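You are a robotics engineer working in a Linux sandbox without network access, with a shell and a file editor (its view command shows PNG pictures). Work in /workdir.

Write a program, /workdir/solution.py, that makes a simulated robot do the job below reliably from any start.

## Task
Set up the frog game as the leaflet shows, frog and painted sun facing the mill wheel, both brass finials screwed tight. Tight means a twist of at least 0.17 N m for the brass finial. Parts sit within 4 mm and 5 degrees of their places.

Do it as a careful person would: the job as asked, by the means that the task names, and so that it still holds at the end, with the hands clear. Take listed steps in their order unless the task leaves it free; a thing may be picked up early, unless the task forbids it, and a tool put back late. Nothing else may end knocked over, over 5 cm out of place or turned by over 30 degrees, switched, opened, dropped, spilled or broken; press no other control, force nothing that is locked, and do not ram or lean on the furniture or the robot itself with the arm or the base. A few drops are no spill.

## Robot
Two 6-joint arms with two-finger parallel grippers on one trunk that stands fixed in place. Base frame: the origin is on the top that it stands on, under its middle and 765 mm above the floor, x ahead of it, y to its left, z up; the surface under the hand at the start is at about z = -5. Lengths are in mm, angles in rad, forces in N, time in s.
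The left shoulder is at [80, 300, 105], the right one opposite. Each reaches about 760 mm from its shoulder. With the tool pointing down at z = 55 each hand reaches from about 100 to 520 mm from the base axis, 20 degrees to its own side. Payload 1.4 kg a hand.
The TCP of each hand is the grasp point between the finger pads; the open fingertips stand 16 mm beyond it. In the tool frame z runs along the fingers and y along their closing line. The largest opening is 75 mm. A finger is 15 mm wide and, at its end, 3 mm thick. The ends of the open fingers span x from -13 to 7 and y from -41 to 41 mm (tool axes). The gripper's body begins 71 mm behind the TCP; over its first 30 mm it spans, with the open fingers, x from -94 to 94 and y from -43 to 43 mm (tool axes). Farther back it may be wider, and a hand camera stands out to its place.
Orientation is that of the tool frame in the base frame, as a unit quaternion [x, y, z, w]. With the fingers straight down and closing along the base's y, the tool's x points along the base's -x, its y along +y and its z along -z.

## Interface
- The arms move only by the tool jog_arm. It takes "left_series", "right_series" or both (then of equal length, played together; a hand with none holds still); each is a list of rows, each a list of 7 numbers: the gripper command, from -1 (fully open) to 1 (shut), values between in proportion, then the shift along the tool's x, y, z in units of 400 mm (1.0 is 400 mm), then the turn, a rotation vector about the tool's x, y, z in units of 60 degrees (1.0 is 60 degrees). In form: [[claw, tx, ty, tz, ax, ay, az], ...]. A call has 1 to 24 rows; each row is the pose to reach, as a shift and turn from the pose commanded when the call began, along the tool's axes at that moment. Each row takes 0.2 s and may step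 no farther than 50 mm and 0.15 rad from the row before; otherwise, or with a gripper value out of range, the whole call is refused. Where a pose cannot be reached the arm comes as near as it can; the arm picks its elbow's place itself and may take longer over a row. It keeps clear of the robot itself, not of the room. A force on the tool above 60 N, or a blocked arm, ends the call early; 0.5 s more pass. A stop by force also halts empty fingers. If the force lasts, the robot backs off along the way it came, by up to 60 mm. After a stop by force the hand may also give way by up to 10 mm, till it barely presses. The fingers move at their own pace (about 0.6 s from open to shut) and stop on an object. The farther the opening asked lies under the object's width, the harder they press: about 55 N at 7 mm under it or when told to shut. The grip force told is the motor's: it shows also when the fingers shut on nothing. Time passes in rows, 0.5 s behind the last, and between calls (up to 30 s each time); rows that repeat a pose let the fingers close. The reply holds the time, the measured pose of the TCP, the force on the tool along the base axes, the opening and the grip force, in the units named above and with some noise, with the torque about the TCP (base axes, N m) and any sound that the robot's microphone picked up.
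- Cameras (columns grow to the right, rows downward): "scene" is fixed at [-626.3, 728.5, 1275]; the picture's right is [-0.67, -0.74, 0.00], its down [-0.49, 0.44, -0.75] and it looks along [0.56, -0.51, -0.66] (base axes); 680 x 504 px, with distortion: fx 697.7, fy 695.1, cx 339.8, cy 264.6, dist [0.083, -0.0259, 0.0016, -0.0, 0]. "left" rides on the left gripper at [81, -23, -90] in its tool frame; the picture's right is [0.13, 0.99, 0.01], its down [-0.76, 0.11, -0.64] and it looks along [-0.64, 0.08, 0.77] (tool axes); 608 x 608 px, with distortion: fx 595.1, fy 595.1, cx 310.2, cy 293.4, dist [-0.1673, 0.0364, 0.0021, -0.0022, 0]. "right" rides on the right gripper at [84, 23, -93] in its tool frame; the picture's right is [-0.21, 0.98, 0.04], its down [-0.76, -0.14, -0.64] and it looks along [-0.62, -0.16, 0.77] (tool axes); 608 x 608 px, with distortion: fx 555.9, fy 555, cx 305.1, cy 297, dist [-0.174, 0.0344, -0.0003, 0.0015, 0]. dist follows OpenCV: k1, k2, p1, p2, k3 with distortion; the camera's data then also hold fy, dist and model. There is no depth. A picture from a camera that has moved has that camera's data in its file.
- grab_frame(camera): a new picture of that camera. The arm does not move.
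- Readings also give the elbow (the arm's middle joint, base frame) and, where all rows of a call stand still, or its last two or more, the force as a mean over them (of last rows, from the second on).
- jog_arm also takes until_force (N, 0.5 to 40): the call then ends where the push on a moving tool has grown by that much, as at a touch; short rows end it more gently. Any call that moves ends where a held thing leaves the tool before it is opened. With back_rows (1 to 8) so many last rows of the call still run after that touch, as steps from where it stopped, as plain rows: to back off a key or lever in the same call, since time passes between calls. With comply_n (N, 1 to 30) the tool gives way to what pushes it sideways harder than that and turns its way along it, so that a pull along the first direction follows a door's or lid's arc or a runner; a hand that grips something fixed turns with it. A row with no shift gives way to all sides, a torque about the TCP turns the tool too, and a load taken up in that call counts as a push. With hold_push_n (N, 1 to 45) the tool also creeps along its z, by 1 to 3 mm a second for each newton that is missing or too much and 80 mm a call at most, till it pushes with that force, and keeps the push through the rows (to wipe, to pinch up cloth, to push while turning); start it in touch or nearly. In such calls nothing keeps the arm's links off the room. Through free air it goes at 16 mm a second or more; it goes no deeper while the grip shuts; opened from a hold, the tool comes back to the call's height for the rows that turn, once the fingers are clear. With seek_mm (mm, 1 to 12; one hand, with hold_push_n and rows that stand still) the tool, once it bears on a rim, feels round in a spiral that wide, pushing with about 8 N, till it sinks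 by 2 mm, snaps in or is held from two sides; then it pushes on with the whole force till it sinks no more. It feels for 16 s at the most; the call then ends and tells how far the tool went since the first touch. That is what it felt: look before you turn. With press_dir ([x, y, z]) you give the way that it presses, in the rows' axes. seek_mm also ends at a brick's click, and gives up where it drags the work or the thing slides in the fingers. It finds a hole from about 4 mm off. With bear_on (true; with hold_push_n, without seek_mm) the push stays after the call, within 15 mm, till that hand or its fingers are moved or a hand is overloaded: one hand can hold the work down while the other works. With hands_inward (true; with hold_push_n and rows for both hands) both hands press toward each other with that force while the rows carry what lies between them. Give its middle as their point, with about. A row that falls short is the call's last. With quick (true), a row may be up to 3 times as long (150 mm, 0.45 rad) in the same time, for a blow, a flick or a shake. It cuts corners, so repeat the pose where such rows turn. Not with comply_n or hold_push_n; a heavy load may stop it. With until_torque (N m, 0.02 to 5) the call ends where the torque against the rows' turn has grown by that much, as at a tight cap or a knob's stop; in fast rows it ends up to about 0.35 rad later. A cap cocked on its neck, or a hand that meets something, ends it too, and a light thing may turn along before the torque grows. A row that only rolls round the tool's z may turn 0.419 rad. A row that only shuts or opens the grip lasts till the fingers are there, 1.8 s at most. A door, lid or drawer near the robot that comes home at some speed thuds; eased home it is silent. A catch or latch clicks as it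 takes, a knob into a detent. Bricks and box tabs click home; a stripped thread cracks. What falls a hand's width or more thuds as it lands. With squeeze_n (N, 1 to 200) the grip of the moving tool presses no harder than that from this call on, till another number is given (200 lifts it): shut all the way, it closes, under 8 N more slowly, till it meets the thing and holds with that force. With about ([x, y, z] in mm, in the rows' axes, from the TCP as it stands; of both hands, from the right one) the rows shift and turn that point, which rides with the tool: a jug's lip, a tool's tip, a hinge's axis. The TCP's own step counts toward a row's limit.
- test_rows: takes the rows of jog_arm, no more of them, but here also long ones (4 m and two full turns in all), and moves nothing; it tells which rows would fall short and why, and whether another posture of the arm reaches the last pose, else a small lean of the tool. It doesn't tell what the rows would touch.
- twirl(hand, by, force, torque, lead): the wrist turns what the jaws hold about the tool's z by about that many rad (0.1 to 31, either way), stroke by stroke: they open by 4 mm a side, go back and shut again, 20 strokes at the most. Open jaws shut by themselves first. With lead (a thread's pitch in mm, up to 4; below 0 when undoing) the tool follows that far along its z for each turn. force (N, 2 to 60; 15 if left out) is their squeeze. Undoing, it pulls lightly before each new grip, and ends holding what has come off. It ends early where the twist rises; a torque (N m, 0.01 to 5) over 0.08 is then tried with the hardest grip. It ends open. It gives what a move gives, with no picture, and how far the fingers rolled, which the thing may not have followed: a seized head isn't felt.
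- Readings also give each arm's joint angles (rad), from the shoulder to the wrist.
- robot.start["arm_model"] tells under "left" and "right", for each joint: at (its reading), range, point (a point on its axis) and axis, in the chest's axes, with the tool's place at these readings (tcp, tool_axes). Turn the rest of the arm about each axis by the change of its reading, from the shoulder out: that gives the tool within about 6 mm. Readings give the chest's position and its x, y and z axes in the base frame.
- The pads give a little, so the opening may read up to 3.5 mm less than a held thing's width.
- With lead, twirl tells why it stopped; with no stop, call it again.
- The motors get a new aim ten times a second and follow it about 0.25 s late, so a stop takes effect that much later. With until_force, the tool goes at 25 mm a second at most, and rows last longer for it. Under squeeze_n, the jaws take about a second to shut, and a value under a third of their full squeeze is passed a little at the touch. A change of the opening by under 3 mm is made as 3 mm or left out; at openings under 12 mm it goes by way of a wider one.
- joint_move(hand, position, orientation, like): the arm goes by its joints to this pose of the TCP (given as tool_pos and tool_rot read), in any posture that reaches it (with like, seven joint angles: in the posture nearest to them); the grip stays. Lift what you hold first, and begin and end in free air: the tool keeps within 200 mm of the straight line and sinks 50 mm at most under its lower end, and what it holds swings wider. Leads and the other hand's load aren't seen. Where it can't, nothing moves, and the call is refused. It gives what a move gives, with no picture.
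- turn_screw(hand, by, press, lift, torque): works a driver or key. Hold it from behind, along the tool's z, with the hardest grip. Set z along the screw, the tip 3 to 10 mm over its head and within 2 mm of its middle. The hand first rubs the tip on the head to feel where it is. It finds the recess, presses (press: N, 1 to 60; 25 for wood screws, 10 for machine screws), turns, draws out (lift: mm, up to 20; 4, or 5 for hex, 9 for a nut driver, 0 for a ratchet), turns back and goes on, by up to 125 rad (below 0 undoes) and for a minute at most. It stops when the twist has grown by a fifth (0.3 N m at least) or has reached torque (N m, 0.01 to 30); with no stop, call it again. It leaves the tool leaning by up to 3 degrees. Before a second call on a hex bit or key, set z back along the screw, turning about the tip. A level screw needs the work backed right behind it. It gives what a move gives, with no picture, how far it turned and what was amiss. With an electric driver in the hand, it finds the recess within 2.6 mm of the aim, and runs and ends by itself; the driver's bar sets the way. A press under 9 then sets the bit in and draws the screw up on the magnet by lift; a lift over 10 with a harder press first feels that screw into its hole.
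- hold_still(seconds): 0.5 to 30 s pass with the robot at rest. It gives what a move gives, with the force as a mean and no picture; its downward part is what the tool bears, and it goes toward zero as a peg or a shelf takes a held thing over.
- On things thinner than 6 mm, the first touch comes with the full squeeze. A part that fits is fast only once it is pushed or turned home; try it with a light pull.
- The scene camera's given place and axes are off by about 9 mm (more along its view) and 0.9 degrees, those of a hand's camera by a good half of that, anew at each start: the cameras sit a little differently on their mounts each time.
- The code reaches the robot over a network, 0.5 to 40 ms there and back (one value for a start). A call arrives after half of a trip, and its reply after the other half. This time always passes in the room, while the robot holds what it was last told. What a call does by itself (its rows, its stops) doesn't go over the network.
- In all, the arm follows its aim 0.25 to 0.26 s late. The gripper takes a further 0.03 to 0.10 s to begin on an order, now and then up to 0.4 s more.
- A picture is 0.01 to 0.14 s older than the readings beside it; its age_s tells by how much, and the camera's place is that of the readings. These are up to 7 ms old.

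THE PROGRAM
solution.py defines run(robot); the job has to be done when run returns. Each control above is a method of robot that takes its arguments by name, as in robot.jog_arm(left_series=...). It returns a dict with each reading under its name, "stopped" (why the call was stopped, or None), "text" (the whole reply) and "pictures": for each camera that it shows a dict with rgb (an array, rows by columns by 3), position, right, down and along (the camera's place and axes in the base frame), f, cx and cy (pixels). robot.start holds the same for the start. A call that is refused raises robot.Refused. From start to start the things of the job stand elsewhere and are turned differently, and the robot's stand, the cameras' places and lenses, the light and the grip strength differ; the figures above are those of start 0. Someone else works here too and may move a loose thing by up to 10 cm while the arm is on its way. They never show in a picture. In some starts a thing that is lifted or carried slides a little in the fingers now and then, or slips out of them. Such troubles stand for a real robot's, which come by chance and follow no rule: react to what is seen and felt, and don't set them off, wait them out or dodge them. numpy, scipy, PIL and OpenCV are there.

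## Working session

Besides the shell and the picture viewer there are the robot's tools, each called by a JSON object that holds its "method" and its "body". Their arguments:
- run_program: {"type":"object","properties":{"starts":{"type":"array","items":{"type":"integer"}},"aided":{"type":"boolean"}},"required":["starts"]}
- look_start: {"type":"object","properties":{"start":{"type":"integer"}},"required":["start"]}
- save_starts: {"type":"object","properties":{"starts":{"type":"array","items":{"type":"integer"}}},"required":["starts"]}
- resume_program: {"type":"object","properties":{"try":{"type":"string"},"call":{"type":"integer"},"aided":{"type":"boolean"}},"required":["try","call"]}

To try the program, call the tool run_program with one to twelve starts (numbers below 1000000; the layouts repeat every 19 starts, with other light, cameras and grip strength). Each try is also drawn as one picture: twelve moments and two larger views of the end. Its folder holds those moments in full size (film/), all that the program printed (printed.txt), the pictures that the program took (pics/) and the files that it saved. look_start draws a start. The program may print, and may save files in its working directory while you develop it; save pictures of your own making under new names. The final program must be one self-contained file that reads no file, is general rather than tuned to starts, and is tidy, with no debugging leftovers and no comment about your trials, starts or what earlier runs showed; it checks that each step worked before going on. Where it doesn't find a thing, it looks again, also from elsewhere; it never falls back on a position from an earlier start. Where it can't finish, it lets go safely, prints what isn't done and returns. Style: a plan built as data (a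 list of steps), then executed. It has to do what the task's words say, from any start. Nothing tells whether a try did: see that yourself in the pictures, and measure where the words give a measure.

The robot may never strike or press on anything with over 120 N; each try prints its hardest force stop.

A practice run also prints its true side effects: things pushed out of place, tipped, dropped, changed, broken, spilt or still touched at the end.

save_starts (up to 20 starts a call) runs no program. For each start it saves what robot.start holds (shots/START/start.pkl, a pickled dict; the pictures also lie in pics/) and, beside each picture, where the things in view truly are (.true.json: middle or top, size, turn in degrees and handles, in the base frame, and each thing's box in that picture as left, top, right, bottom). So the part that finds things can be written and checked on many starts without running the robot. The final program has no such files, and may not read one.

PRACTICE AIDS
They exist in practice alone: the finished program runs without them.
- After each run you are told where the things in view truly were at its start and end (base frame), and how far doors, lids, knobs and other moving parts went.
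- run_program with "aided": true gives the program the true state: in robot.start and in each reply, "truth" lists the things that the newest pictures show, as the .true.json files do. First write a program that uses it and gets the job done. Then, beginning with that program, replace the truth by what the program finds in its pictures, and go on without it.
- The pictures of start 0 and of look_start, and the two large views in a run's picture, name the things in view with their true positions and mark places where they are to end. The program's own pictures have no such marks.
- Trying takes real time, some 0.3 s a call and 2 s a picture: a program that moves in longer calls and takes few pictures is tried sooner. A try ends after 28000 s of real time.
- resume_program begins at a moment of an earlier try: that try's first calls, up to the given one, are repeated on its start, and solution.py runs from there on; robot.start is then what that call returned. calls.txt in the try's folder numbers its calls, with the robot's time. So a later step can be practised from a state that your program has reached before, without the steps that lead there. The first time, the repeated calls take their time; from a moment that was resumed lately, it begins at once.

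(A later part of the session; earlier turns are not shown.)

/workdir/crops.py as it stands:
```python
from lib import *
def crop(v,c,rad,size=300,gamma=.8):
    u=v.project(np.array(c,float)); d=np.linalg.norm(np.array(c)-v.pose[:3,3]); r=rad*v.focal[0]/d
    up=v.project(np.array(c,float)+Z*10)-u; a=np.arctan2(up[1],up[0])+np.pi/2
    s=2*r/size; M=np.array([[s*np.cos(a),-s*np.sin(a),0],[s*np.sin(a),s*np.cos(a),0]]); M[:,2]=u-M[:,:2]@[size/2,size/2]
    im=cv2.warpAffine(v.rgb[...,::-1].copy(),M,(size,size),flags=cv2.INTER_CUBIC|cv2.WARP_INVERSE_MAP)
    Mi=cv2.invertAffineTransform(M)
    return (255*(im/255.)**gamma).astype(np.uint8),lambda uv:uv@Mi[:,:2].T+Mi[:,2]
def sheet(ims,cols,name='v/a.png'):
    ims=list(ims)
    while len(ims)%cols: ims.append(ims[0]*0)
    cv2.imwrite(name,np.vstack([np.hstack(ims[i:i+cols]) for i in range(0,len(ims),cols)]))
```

View /workdir/v/b.png

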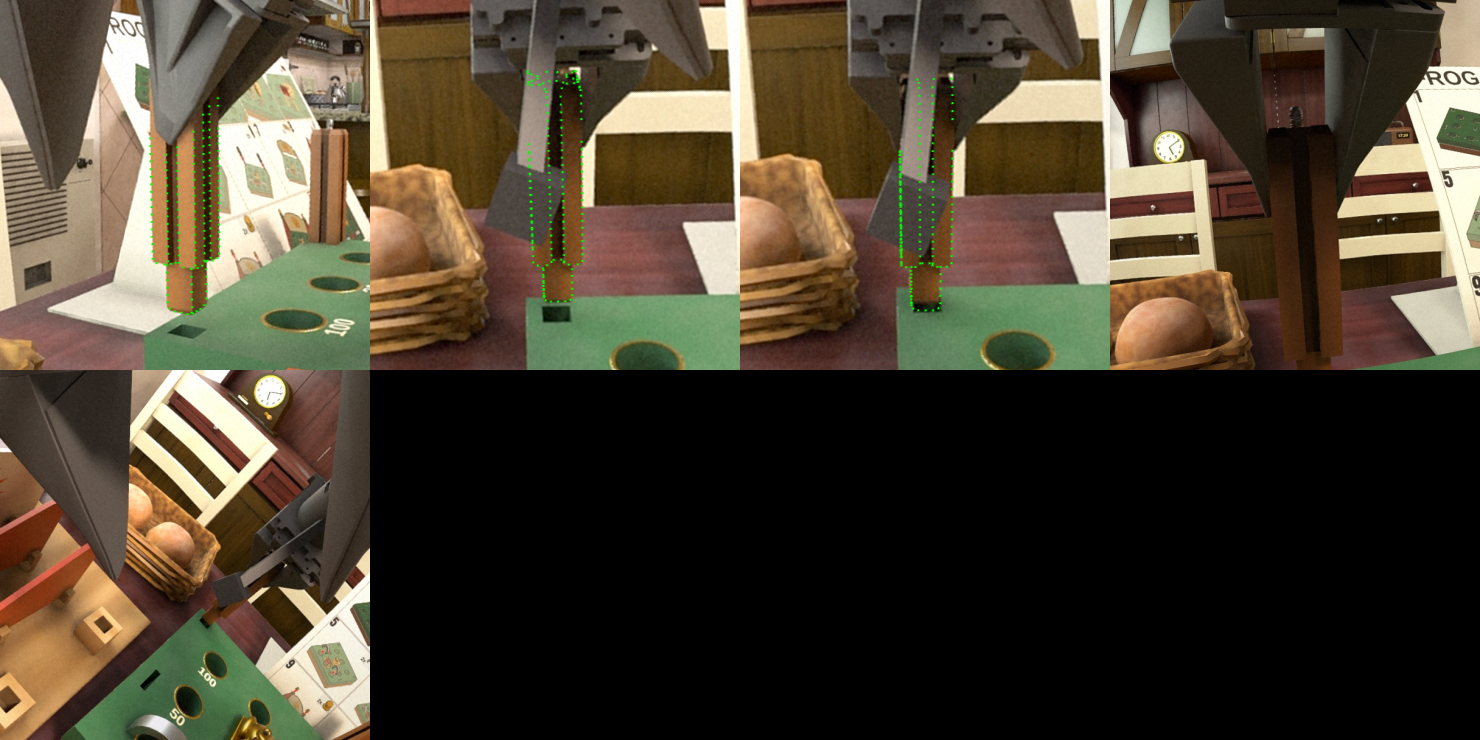

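View /workdir/v/a.png

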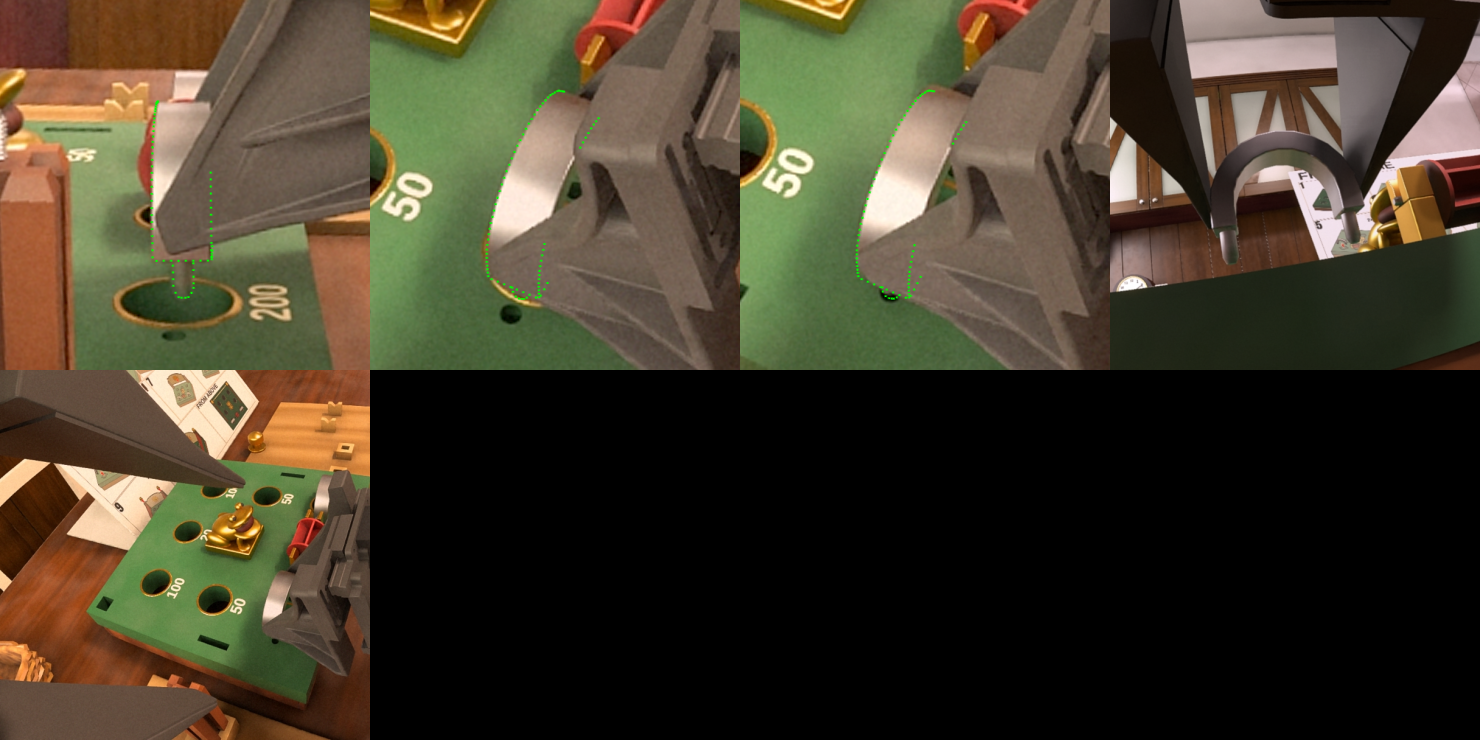

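```bash
cd /workdir; sed -n '/^class Solid/,/^class Fit/p' src/b_solid.py; sed -n 1,60p src/b_cam.py
```

```text
class Solid:
    """A union of convex pieces, each given by its corners, with points along its edges."""

    def __init__(self, pieces, step=2.0):
        self.pieces = pieces
        self.corners = np.vstack(pieces)
        planes, edges, first = [], [], 0
        for piece in pieces:
            hull = ConvexHull(piece)
            planes.append(np.unique(hull.equations.round(4) + 0.0, axis=0))
            for i, k in itertools.product(range(len(hull.simplices)), range(3)):
                j = hull.neighbors[i, k]
                if j > i and hull.equations[i, :3] @ hull.equations[j, :3] < 0.9999:
                    a, b = first + np.delete(hull.simplices[i], k)
                    length = np.linalg.norm(self.corners[a] - self.corners[b])
                    count = int(length / step + 0.5) or 1
                    edges += [(a, b, (n + 0.5) / count, length / count, *hull.equations[i, :3], *hull.equations[j, :3])
                              for n in range(count)]
            first += len(piece)
        self.planes = np.vstack(planes).astype(np.float32)
        self.starts = np.cumsum([0] + [len(p) for p in planes[:-1]])
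        edges = np.array(edges)
        a, b = self.corners[edges[:, 0].astype(int)], self.corners[edges[:, 1].astype(int)]
        points, one, two = a + edges[:, 2:3] * (b - a), edges[:, 4:7], edges[:, 7:10]
        bare = np.all([self.distance(points + 0.1 * unit(way)) > 0.01
                       for way in (one + two, one - 0.4 * two, two - 0.4 * one)], 0)
        self.points, self.along, self.length = points[bare], unit(b - a)[bare], edges[bare, 3]
        self.one, self.two = one[bare], two[bare]
        self.sharp = (self.one * self.two).sum(1) < 0.75
        self.edges = edges[bare]
        self.middle = (self.corners.min(0) + self.corners.max(0)) / 2
        self.radius = np.linalg.norm(self.corners - self.middle, axis=1).max()

    def distance(self, points):
        """No more than the distance of points from the surface; below 0 inside."""
        height = points.astype(np.float32) @ self.planes[:, :3].T + self.planes[:, 3]
        return np.maximum.reduceat(height, self.starts, -1).min(-1)

    def hides(self, points, eye, margin=-0.15):
        """Whether the solid, grown by `margin`, lies between points and an eye."""
        way = unit(eye - points)
        ahead = ((self.middle - points) * way).sum(1).clip(0)
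        near = np.linalg.norm(points + ahead[:, None] * way - self.middle, axis=1) < self.radius + 2 * abs(margin)
        hidden = np.zeros(len(points), bool)
        if near.any():
            height = points[near].astype(np.float32) @ self.planes[:, :3].T + self.planes[:, 3] - np.float32(margin)
            slope = way[near].astype(np.float32) @ self.planes[:, :3].T
            cut = -height / np.where(np.abs(slope) < 1e-6, 1e-6, slope)
            entry = np.maximum.reduceat(np.where(slope < -1e-6, cut, 0), self.starts, 1)
            leave = np.minimum.reduceat(np.where(slope < -1e-6, np.inf, cut), self.starts, 1)
            within = entry < np.linalg.norm(eye - points[near], axis=1)[:, None]
            hidden[near] = ((leave > np.maximum(entry, 0)) & within).any(1)
        return hidden

    def outline(self, eye):
        """The edge points that show from an eye, and which of them lie on a rim."""
        way = eye - self.points
        one, two = (way * self.one).sum(1) > 0, (way * self.two).sum(1) > 0
        shown = np.flatnonzero((one != two) | (one & self.sharp))
        shown = shown[~self.hides(self.points[shown], eye)]
        return shown, (one != two)[shown]

    @functools.cache
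    def sketch(self, side):
        """A fixed number of edge points, spread evenly over the outline that shows from one side."""
        side = unit(np.array(side))
        shown, rim = self.outline(self.middle + (250 + 3 * self.radius) * side)
        total = np.cumsum(self.length[shown] * np.linalg.norm(np.cross(self.along[shown], side), axis=1) * (0.5 + rim))
        return shown[np.searchsorted(total, (np.arange(48) + 0.5) / 48 * total[-1])]


def edge_profiles(view, uv, normal, offsets):
    """How sharply the colour changes across edge points, at offsets along their normals."""
    line = uv[:, None] + np.r_[offsets[0] - 0.7, offsets, offsets[-1] + 0.7][None, :, None] * normal[:, None]
    aside = 1.5 * normal[:, None, ::-1] * [1, -1]
    colour = sum(sample(view.tones, line + k * aside) for k in (-1, 0, 1)) / 3
    return np.linalg.norm(colour[:, 2:] - colour[:, :-2], axis=2) / 1.4


def shown_edges(view, solid, pose, screens):
    """The solid's edge points that a view shows past the (solid, pose, margin) in `screens`."""
    eye = view.pose[:3, 3]
    index, rim = solid.outline(apply(inv(pose), eye))
    seen = inv(view.pose) @ pose
    local = apply(seen, solid.points[index])
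    keep = view.inside(view.pixels(local), 6) & (local[:, 2] > 20)
    for other, placed, margin in screens:
        back = inv(placed)
        keep[keep] = ~other.hides(apply(back @ pose, solid.points[index[keep]]), apply(back, eye), margin)
    index, rim, local = index[keep], rim[keep], local[keep]
    along = solid.along[index] @ seen[:3, :3].T
    uv, normal = pixel_normals(view, local, along, (solid.one + solid.two)[index] @ seen[:3, :3].T)
    weight = solid.length[index] * np.linalg.norm(np.cross(along, unit(local)), axis=1) * np.where(rim, 1.0, 0.5)
    return index, uv, normal, weight


@dataclass
class Fit:

# ---------------------------------------------------------------- pictures

SLANTS, MAP_BORDER = 12, 52


class View:
    """One picture with its lens and the best known pose of its camera."""

    def __init__(self, picture, arm=None):
        self.rgb = np.asarray(picture["rgb"])
        self.size = np.array(self.rgb.shape[1::-1])
        self.focal = np.array([picture["f"], picture.get("fy", picture["f"])])
        self.centre = np.array([picture["cx"], picture["cy"]])
        self.dist = np.array(picture.get("dist", np.zeros(5)), float)
        axes = np.array([picture["right"], picture["down"], picture["along"]]).T
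        self.told = frame(Rotation.from_matrix(axes).as_matrix(), picture["position"])
        self.pose = self.told
        self.arm = arm
        self.joints = self.lash = None
        self.width = 75.0
        self.on_cabinet = None
        self.screens = []
        self.cache = {}

    @property
    def image(self):
        if "image" not in self.cache:
            self.cache["image"] = cv2.GaussianBlur(self.rgb.astype(np.float32) / 255, (0, 0), 0.8)
        return self.cache["image"]

    @property
    def tones(self):
        """Brightness and two hues, on scales on which light and shade count little."""
        if "tones" not in self.cache:
            mix = np.array([[0.33, 0.33, 0.33], [0.7, -0.7, 0], [0.35, 0.35, -0.7]], np.float32)
            self.cache["tones"] = np.log(self.image + 0.12) @ mix.T
        return self.cache["tones"]

    @property
    def grain(self):
        """The slope of the tones that noise alone gives."""
        if "grain" not in self.cache:
            steps = np.linalg.norm(self.tones[::4, 2:] - self.tones[::4, :-2], axis=2) / 2
            self.cache["grain"] = 0.004 + float(np.median(steps))
        return self.cache["grain"]

    def open_map(self, screens=()):
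        """0 where a gripper or one of the (solid, pose, margin) in `screens` fills the picture, else 1."""
        uv = np.stack(np.meshgrid(*[np.arange(3, n, 6) for n in self.size]), -1)
        eye = self.pose[:3, 3]
        points, clear = eye + 900 * self.rays(uv), np.ones(uv.shape[:2], np.float32)
        for solid, pose, margin in [*self.screens, *screens]:
            clear.flat[solid.hides(apply(inv(pose), points), apply(inv(pose), eye), margin)] = 0
        return cv2.resize(cv2.erode(clear, np.ones((3, 3))), self.size)

    def edge_maps(self, scale, clear=1.0):
        """For each of several directions, how much an edge across it speaks for an outline there.

        The maps have one cell for `scale` pixels, and a border of MAP_BORDER cells.
```

```bash
cd /workdir; cat src/c_parts.py
```

```text
# ---------------------------------------------------------------- the gripper

OPEN_WIDTH = 75.0
PAD = 8.0
FINGER = np.array([(14.5, 4, -5, 0, 2.1), (2, 6.6, -15.8, 0, 5), (-13, 6.3, -29.7, 0.8, 7.8),
                   (-71, 7, -82, 4.2, 32)])


@functools.cache
def gripper_solid(width):
    levels = [block((front, rear), (width / 2 + inner, width / 2 + outer), (z,))
              for z, front, rear, inner, outer in FINGER]
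    fingers = [piece for pair in zip(levels, levels[1:]) for piece in mirrored(np.vstack(pair), Y)]
    return Solid(fingers + [block((-94, 7), (-68, 68), (-100, -68))], 4)


@functools.cache
def gripper_balls(width):
    """Balls (x, y, z, radius) that fill the gripper."""
    balls = []
    for z in (14, 9, 4, -2, -10, -20, -32, -46, -62):
        front, rear, inner, outer = (np.interp(-z, -FINGER[:, 0], FINGER[:, k]) for k in range(1, 5))
        r = max((outer - inner) / 2, 1.5)
        for x in np.linspace(front - r, rear + r, int((front - rear) / max(2.4 * r, 6)) + 1):
            balls += [(x, side * (width / 2 + inner + r), z, r) for side in (-1, 1)]
    balls += [(x, y, -86, 18) for x in (-76, -44, -11) for y in (-50, -17, 17, 50)]
    return np.array(balls + [(-44, 0, z, 33) for z in (-115, -145, -170)])


# ---------------------------------------------------------------- the parts

def pinches(points, axis, width, ahead, tilts, cost=0.0):
    """Grips (tool pose, width, cost) that close along `axis` with the pads at the points.

    The tool points along `ahead`, tilted about the axis.
    """
    grips = []
    for point, tilt, side in itertools.product(points, tilts, (-1, 1)):
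        z = apply(turn(axis, tilt * DEG), ahead)
        rot = np.c_[np.cross(side * axis, z), side * axis, z]
        grips.append((frame(rot, point - PAD * z), width, cost + abs(tilt) / 90))
    return grips


def turns(axis, count):
    return [turn(axis, 2 * np.pi * k / count) for k in range(count)]


class Kind:
    """A kind of part, in a frame in which it stands upright on its seat at z = 0.

    `groups` are lists of convex pieces, and each group gets one box for keeping clear of it.
    `twins` are the turns that leave it alike, `downs` the ways in which it may lie, `leans` those in
    which it may lean on something, and `depth` is how far it goes into its seat.  `tint` gives
    its green and blue as shares of its red, and how far they may be off.
    """

    def __init__(self, name, groups, grips=(), twins=(np.eye(4),), downs=(-Z,), depth=0.0, step=2.0, leans=(),
                 tint=(1, 1, 9)):
        self.name, self.twins, self.depth, self.tint = name, twins, depth, tint
        self.stable, self.rise = len(downs), min(depth, 28) + 10
        self.solid = Solid([piece for group in groups for piece in group], step)
        self.bounds = np.array([(np.vstack(g).min(0), np.vstack(g).max(0)) for g in groups])
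        hull = ConvexHull(self.solid.corners)
        self.rests = []
        for down in [hull.equations[(hull.equations[:, :3] @ down).argmax(), :3] for down in downs] + list(leans):
            level = frame(Rotation.align_vectors([-Z], [down])[0].as_matrix())
            self.rests.append(shift(*-apply(level, self.solid.middle)[:2], (self.solid.corners @ unit(down)).max()) @ level)
        self.core = np.vstack([(piece + piece.mean(0)) / 2 for piece in self.solid.pieces])
        grips = [g for g in grips if self.admits(g[0], g[1] + 6)]
        self.grips, self.widths, self.costs = (np.array([g[k] for g in grips]) for k in range(3))
        spots = self.solid.points[np.unique((self.solid.points // (3 * step)), axis=0, return_index=True)[1]]
        self.balls = np.c_[spots, np.zeros(len(spots))]

    def admits(self, tool, width):
        """Whether the gripper, this far open, can come to a pose along its fingers."""
        balls = gripper_balls(width)
        centres = apply(tool, balls[:, :3] - block([0], [0], (0, 8, 18, 30))[:, None])
        near = np.linalg.norm(centres - self.solid.middle, axis=2) < self.solid.radius + balls[:, 3]
        return (self.solid.distance(centres[near]) > balls[near.nonzero()[1], 3] - 0.5).all()


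def frog_kind():
    body = [egg((2.8, 0, 22.3), (24.2, 16.9, 13.9), 0.44), *mirrored(egg((12, 15.7, 13.6), (15.1, 6.7, 12), -0.1), Y),
            *mirrored(egg((-18.9, 14.7, 11.5), (7, 6.3, 2.7)), Y)]
    head = [egg((-12.8, 0, 41.4), (17.5, 16.2, 5.9), 0.59), egg((-16.5, 0, 27), (17, 16.2, 3.5), -0.1),
            *mirrored(egg((-8.8, 9, 47.2), (4.1,) * 3), Y)]
    tilts = range(-60, 61, 10)
    grips = (pinches([(x, 0, z) for x in (-4, 2) for z in (7, 10)], Y, 44, -Z, tilts)
             + pinches([(0, 0, z) for z in (7, 10)], X, 54, -Z, tilts, 0.6))
    return Kind("frog", [[tiers((27.6, 22.6, 0), (27.6, 22.6, 8.9))], body, head,
                         [tiers((11.7, 7.7, 0), (11.7, 7.7, -12), (10.2, 6.2, -14))]], grips,
                downs=[-Z, *mirrored(unit(0.7 * X - Z), X), *mirrored(unit(0.8 * Y - Z), Y),
                       *mirrored(unit(Y + 0.2 * Z), Y), *mirrored(unit(0.54 * Y + 0.23 * Z - X), Y), unit(X + 1.1 * Z), -X],
                depth=14, tint=(0.73, 0.22, 0.15))


def fork_kind():
    prong = slab([(2.7, 23), (8, 23), (8, 36), (4.9, 36), (2.7, 31.7)], -5.8, 5.8)
    points, tilts = [(0, 0, z) for z in (14, 20)], range(-70, 71, 10)
    return Kind("fork", [[tiers((8, 5.8, 0), (8, 5.8, 23)), *mirrored(prong, X)],
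                         [tiers((4.8, 3.8, 0), (4.8, 3.8, -12), (3.8, 2.8, -14))]],
                pinches(points, Y, 12, -Z, tilts) + pinches(points, X, 16, -Z, tilts),
                turns(Z, 2), [-Z, unit(X - 0.05 * Z), unit(Y - 0.05 * Z)], 14, 1.5,
                [side + up * Z for side in (X, Y) for up in (-3, -0.4, 0.3)], (0.6, 0.1, 0.17))


def wheel_kind():
    discs = [apply(turn(X, np.pi / 2), d) for d in mirrored(lathe((16, 16), (16, 18)), Z)]
    axle = apply(turn(X, np.pi / 2), lathe((1.9, -35), (1.9, 35), sides=8))
    grips = (pinches([(0, 0, -4)], X, 31, -Z, range(-40, 41, 10))
             + pinches([(0, 0, 12)], Y, 36, -Z, [0], 1.0))
    grips = [(spin @ tool, width, cost) for spin in turns(Y, 18) for tool, width, cost in grips]
    return Kind("wheel", [discs + [apply(turn(X, np.pi / 2), lathe((14.5, -16), (14.5, 16)))], [axle]], grips,
                turns(Y, 18), depth=13, leans=[0.2 * Y - Z], tint=(0.34, 0.22, 0.18))


def bridge_kind():
    ring = [[(r * np.cos(a), 8 + r * np.sin(a)) for r in (20.2, 29)] for a in np.linspace(0, np.pi, 13)]
    arch = [slab(a + b, -7.9, 7.9) for a, b in zip(ring, ring[1:])]
    legs = mirrored(block((20.2, 29), (-7.9, 7.9), (0, 8)), X)
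    pins = mirrored(lathe((2.9, 0), (2.9, -9.7), (1.7, -12), sides=10) + 24 * X, X)
    tilts = range(-130, 131, 10)
    grips = (pinches([(0, 0, 31)], Y, 16, -Z, range(-60, 61, 10))
             + pinches([(0, y, z) for y in (-2, 0, 2) for z in (7, 10)], X, 58, -Z, tilts, 0.2))
    for a in np.arange(15, 166, 25) * DEG:
        out = np.array([np.cos(a), 0, np.sin(a)])
        for side in (-1, 1):
            grips += pinches([8 * Z + 24.5 * out - 1.5 * side * Y], out, 9, side * Y, range(-40, 41, 10), 0.8)
    return Kind("bridge", [arch[:3] + legs[:1], arch[3:9], arch[9:] + legs[1:], pins[:1], pins[1:]], grips,
                turns(Z, 2), [Y, -Z], 12, leans=[Y - 0.45 * Z, Y + 0.3 * Z, *mirrored(Y + 0.3 * X, X)],
                tint=(0.9, 0.8, 0.35))


POST_HEIGHT, STUD = 100.0, 9.0


def post_kind():
    pillar = np.vstack([block((3.3, 13), (3.3, 13), (0, POST_HEIGHT - 4)), block((4.8, 11.7), (4.8, 11.7), (POST_HEIGHT,))])
    body = [tiers((7.1, 7.1, 0), (7.1, 7.1, POST_HEIGHT)), *[apply(t, pillar) for t in turns(Z, 4)]]
    grips = [(t @ tool, width, cost) for t in turns(Z, 2)[:1] + turns(Z, 4)[1:2]
             for tool, width, cost in pinches([(0, 0, z) for z in (72, 84)], Y, 26, -Z, range(-70, 71, 10))]
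    return Kind("post", [body, [lathe((2.8, POST_HEIGHT), (2.8, POST_HEIGHT + STUD), sides=10)],
                         [tiers((7.7, 7.7, 0), (7.7, 7.7, -25), (6, 6, -28))]], grips, turns(Z, 4), [-Z, Y], 28, 4,
                tint=(0.62, 0.3, 0.18))


SUN = np.array([0, 0, 66.0])


def panel_kind():
    a = np.linspace(0, np.pi, 17)
    arch = slab(np.c_[90 * np.cos(a), 95 + 30 * np.sin(a)], -3, 3)
    return Kind("panel", [[block((-117.3, 117.3), (-3, 3), (0, 95))], [arch]],
                pinches([(0, 0, 116)], Y, 6, -Z, range(-60, 61, 5)), depth=POST_HEIGHT, step=6)


def fence_kind():
    outline = [(-29.6, 0), (132.3, 0), (132.3, 95), (105.3, 95), (-29.6, 39.5)]
    points = [(x, 0, 39.5 + 0.411 * (x + 29.6) - 15) for x in (35, 50, 65, 80, 95)]
    return Kind("fence", [[slab(outline, -3, 3)], [tiers((15.3, 3, 0), (15.3, 3, -9.5), (13.8, 1.8, -12))]],
                [g for p in points for g in pinches([p], Y, 6, -Z, range(-70, 71, 10), abs(p[0] - 62) / 60)],
                depth=POST_HEIGHT, step=5)


def finial_kind():
    knob = lathe((12.4, 14), (12.4, 26.5), (10.8, 29.2), (6.2, 31.2), (0.5, 32))
    grips = [(t @ tool, width, cost) for t in turns(Z, 36)[:18]
             for tool, width, cost in pinches([(0, 0, 21)], Y, 25, -Z, [-46, -43, 43, 46, *range(-130, 131, 10)])]
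    return Kind("finial", [[lathe((15, 0), (15, 3)), lathe((7.5, 3), (7.5, 14), sides=16), knob]], grips,
                turns(Z, 36), [-Z, unit(X + 0.1 * Z)], STUD, leans=[0.35 * X - Z], tint=(0.72, 0.18, 0.17))


def board_kind(name, holders):
    """A board with holders (x, y, half length, half width, height) on it."""
    return Kind(name, [[block((-165, 165), (-125, 125), (-8, 0))]]
                + [[block((x - a, x + a), (y - b, y + b), (0, h))] for x, y, a, b, h in holders], step=4)


def leaflet_kind():
    kind = Kind("leaflet", [[block((0, 3), (-210, 210), (0, 300))]], step=12)
    kind.rests = [shift(-73, 0, 1) @ turn(Y, 29 * DEG)]
    return kind


KINDS = {kind.name: kind for kind in (
    frog_kind(), fork_kind(), wheel_kind(), bridge_kind(), post_kind(), panel_kind(), fence_kind(), finial_kind(),
    Kind("cabinet", [[tiers((*CABINET_HALF, -CABINET_HEIGHT), (*CABINET_HALF, 0))]], step=10), leaflet_kind(),
    board_kind("board", [(-100, 60, 26, 22, 15.5), (-110, -60, 11, 32, 13.5), (-40, -60, 11, 32, 13.5),
                         (10, 90, 12, 12, 15.5), (10, 30, 12, 12, 15.5), (50, -33, 12, 4, 24.5), (50, -87, 12, 4, 24.5)]),
    board_kind("rack", [(-70, -90, 18, 18, 30), (70, -90, 18, 18, 30)]))}
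RACK_PLACES = [("post", shift(-70, -90, 30)), ("post", shift(70, -90, 30)), ("fence", shift(-51.5, -30, 15)),
               ("fence", shift(-51.5, 30, 15)), ("panel", shift(0, 90, 7))]
LADEN_RACK = Kind("rack", [KINDS["rack"].solid.pieces] + [[apply(place, piece) for piece in KINDS[name].solid.pieces]
                                                          for name, place in RACK_PLACES], step=8)
```

```bash
cd /workdir; cat src/a_base.py | sed -n 1,109p | grep -n "^def \|^import\|^from\|^class" ; grep -n "def between" -A8 src/a_base.py; cat mfit.py | head -40; cat lib.py
```

```text
6:import contextlib
7:import copy
8:import functools
9:import itertools
10:from dataclasses import dataclass, field
12:import cv2
13:import numpy as np
14:from scipy.optimize import least_squares
15:from scipy.sparse.csgraph import dijkstra
16:from scipy.spatial import ConvexHull
17:from scipy.spatial.distance import cdist
18:from scipy.spatial.transform import Rotation
24:class Trouble(Exception):
28:class Lost(Trouble):
38:def frame(rot=None, pos=(0, 0, 0)):
46:def shift(*pos):
50:def turn(axis, angle=1.0):
54:def twist(v):
59:def rotvec(pose):
63:def inv(pose):
70:def apply(pose, points):
74:def about(point, pose):
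79:def unit(v):
83:def gap(a, b):
88:def between(a, b, u):
92:def heading(pose):
96:def tool_rot(yaw, pitch, roll=0.0):
101:def spins(axis, angles):
88:def between(a, b, u):
89-    return frame((a @ turn(rotvec(inv(a) @ b), u))[:3, :3], a[:3, 3] + u * (b[:3, 3] - a[:3, 3]))
90-
91-
92-def heading(pose):
93-    return np.arctan2(pose[1, 0], pose[0, 0])
94-
95-
96-def tool_rot(yaw, pitch, roll=0.0):
from crops import *
def draw(v,solid,pose,rad,size=300,slip=(0,0),screens=(),c=None,col=(0,255,0)):
    im,f=crop(v,apply(pose,solid.middle) if c is None else c,rad,size)
    idx,uv,n,w=shown_edges(v,solid,pose,[*screens,*v.screens])
    for p in f(uv+slip): cv2.circle(im,tuple((p*8).astype(int)),4,col,-1,cv2.LINE_AA,3)
    return im
def bundle(build,p0,sig,groups,reaches=(10,8,6,4,3,3,2,2,2),wobble=.6,step=1.5,verbose=True):
    """groups: list of dict(views,pose,doubt,screens). fits shape params + poses + slips"""
    names=list(p0); p=np.array([p0[k] for k in names],float); pz=p.copy(); sg=np.array([sig.get(k,sig['*']) for k in names]); P=len(p)
    B=lambda p:build(type('P',(),dict(zip(names,p))))
    for g in groups: g['free']=np.zeros(6); g['slips']=np.zeros((len(g['views']),2)); g['p0']=g['pose']
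    N=P+sum(6+2*len(g['views']) for g in groups)
    for reach in reaches:
        S=Solid(B(p),step); dC=np.stack([(np.vstack(B(p+e*sg*1e-3))-S.corners)/1e-3 for e in np.eye(P)],-1)
        rows=[]; o=P; now=[(p-pz)/sg]
        offsets=np.arange(-np.ceil(reach/.7)-1,np.ceil(reach/.7)+1.1)*.7
        for g in groups:
            placed=g['pose']=g['p0']@twist(g['doubt']@g['free']); now+=[g['free'],g['slips'].ravel()]; g['px']=[]
            for k,v in enumerate(g['views']):
                sc=wobble*v.focal[0]/np.linalg.norm(v.pose[:3,3]-placed[:3,3]); g['px'].append(sc*g['slips'][k])
                idx,uv,n,w=shown_edges(v,S,placed,[*g.get('screens',()),*v.screens])
                if len(idx)<4: continue
                st=edge_profiles(v,uv+sc*g['slips'][k],n,offsets)
                f,h,_=peak(st,offsets,np.exp(-.9*(offsets/reach)**2)/np.sqrt(st+.02))
                seen=inv(v.pose)@placed
                gr=pose_jacobian(v,apply(seen,S.points[idx]),n)[:,:3]@seen[:3,:3]
                J=np.zeros((len(idx),N)); e=S.edges[idx]; u=e[:,2,None,None]
                J[:,:P]=np.einsum('ni,nip->np',gr,(1-u)*dC[e[:,0].astype(int)]+u*dC[e[:,1].astype(int)])
                J[:,o:o+6]=np.c_[gr,np.cross(S.points[idx],gr)]@g['doubt']; J[:,o+6+2*k:o+8+2*k]=sc*n
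                rows.append((J,f,w,np.clip((h-v.grain)/(2*v.grain),0,1)))
            o+=6+2*len(g['views'])
        J,f,w,t=(np.concatenate(r) for r in zip(*rows)); now=np.concatenate(now); d=np.zeros(N)
        for _ in range(4):
            pull=w*t/(1+(3*(J@d-f)/reach)**2)/reach
            info=(J.T*pull)@J+np.eye(N); d=np.linalg.solve(info,(J.T*pull)@f-now)
        p=p+d[:P]*sg; o=P
        for g in groups:
            g['free']=g['free']+d[o:o+6]; n=2*len(g['views']); g['slips']=g['slips']+d[o+6:o+6+n].reshape(-1,2); o+=6+n
    sd=np.sqrt(np.diag(np.linalg.inv(info)))[:P]*sg
    if verbose: print('score %.2f'%((w*t*np.exp(-.5*((J@d-f)/.9)**2)).sum()/w.sum()),', '.join('%s=%.2f(%.2f)'%a for a in zip(names,p,sd)))
import glob
exec(''.join(open(f).read() for f in sorted(glob.glob('/workdir/src/[a-x]_*.py')))+open('/workdir/dev.py').read())
class Fake:
    def __init__(s,n): s.start=pickle.load(open(f'/workdir/shots/{n}/start.pkl','rb'))
def survey_of(s):
    w=Worker(Fake(s)); load_state(w,f'/workdir/sv/n{s}.pkl'); V,_=undump(f'/workdir/sv/{s}.pkl'); R=w.right
    for v in V: v.arm=R; v.pose=R.forward(R.true_joints(v.joints,v.lash))@R.mount; v.screens=[(gripper_solid(round(v.width)),v.pose@inv(R.mount),1.0)]
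    T={}
    for n,L in pickle.load(open(f'/workdir/sv/t{s}.pkl','rb')):
        for t in L:
            k='rack' if t['name']=='fence board' else t['name'].split()[-1]
            if all(np.linalg.norm(np.subtract(x['centre'],t['centre']))>6 for x in T.setdefault(k,[])): T[k].append(t)
    c=T['cabinet'][0]; W=w.cabinet.pose@inv(shift(*c['centre'][:2],c['foot_top_z'][1])@turn(Z,(c['yaw']+90)*DEG))
    return w,V,T,W
def upright(v,size):
    up=(inv(v.pose)[:3,:3]@Z)[:2]; k=int(round(np.arctan2(up[0],-up[1])/(np.pi/2)))%4
    return cv2.resize(np.rot90(v.rgb[...,::-1],k).copy(),(size,size),interpolation=cv2.INTER_AREA)
def room_of(s):
    w=Worker(Fake(s)); load_state(w,f'/workdir/sv/d{s}.pkl'); w.room.keep_out(w.cabinet.pose,BEHIND_CABINET)
    for a in w.arms: a.motors=a.motor_joints(a.solve(STAND_BY[a.name])[0],0)
    return w
```

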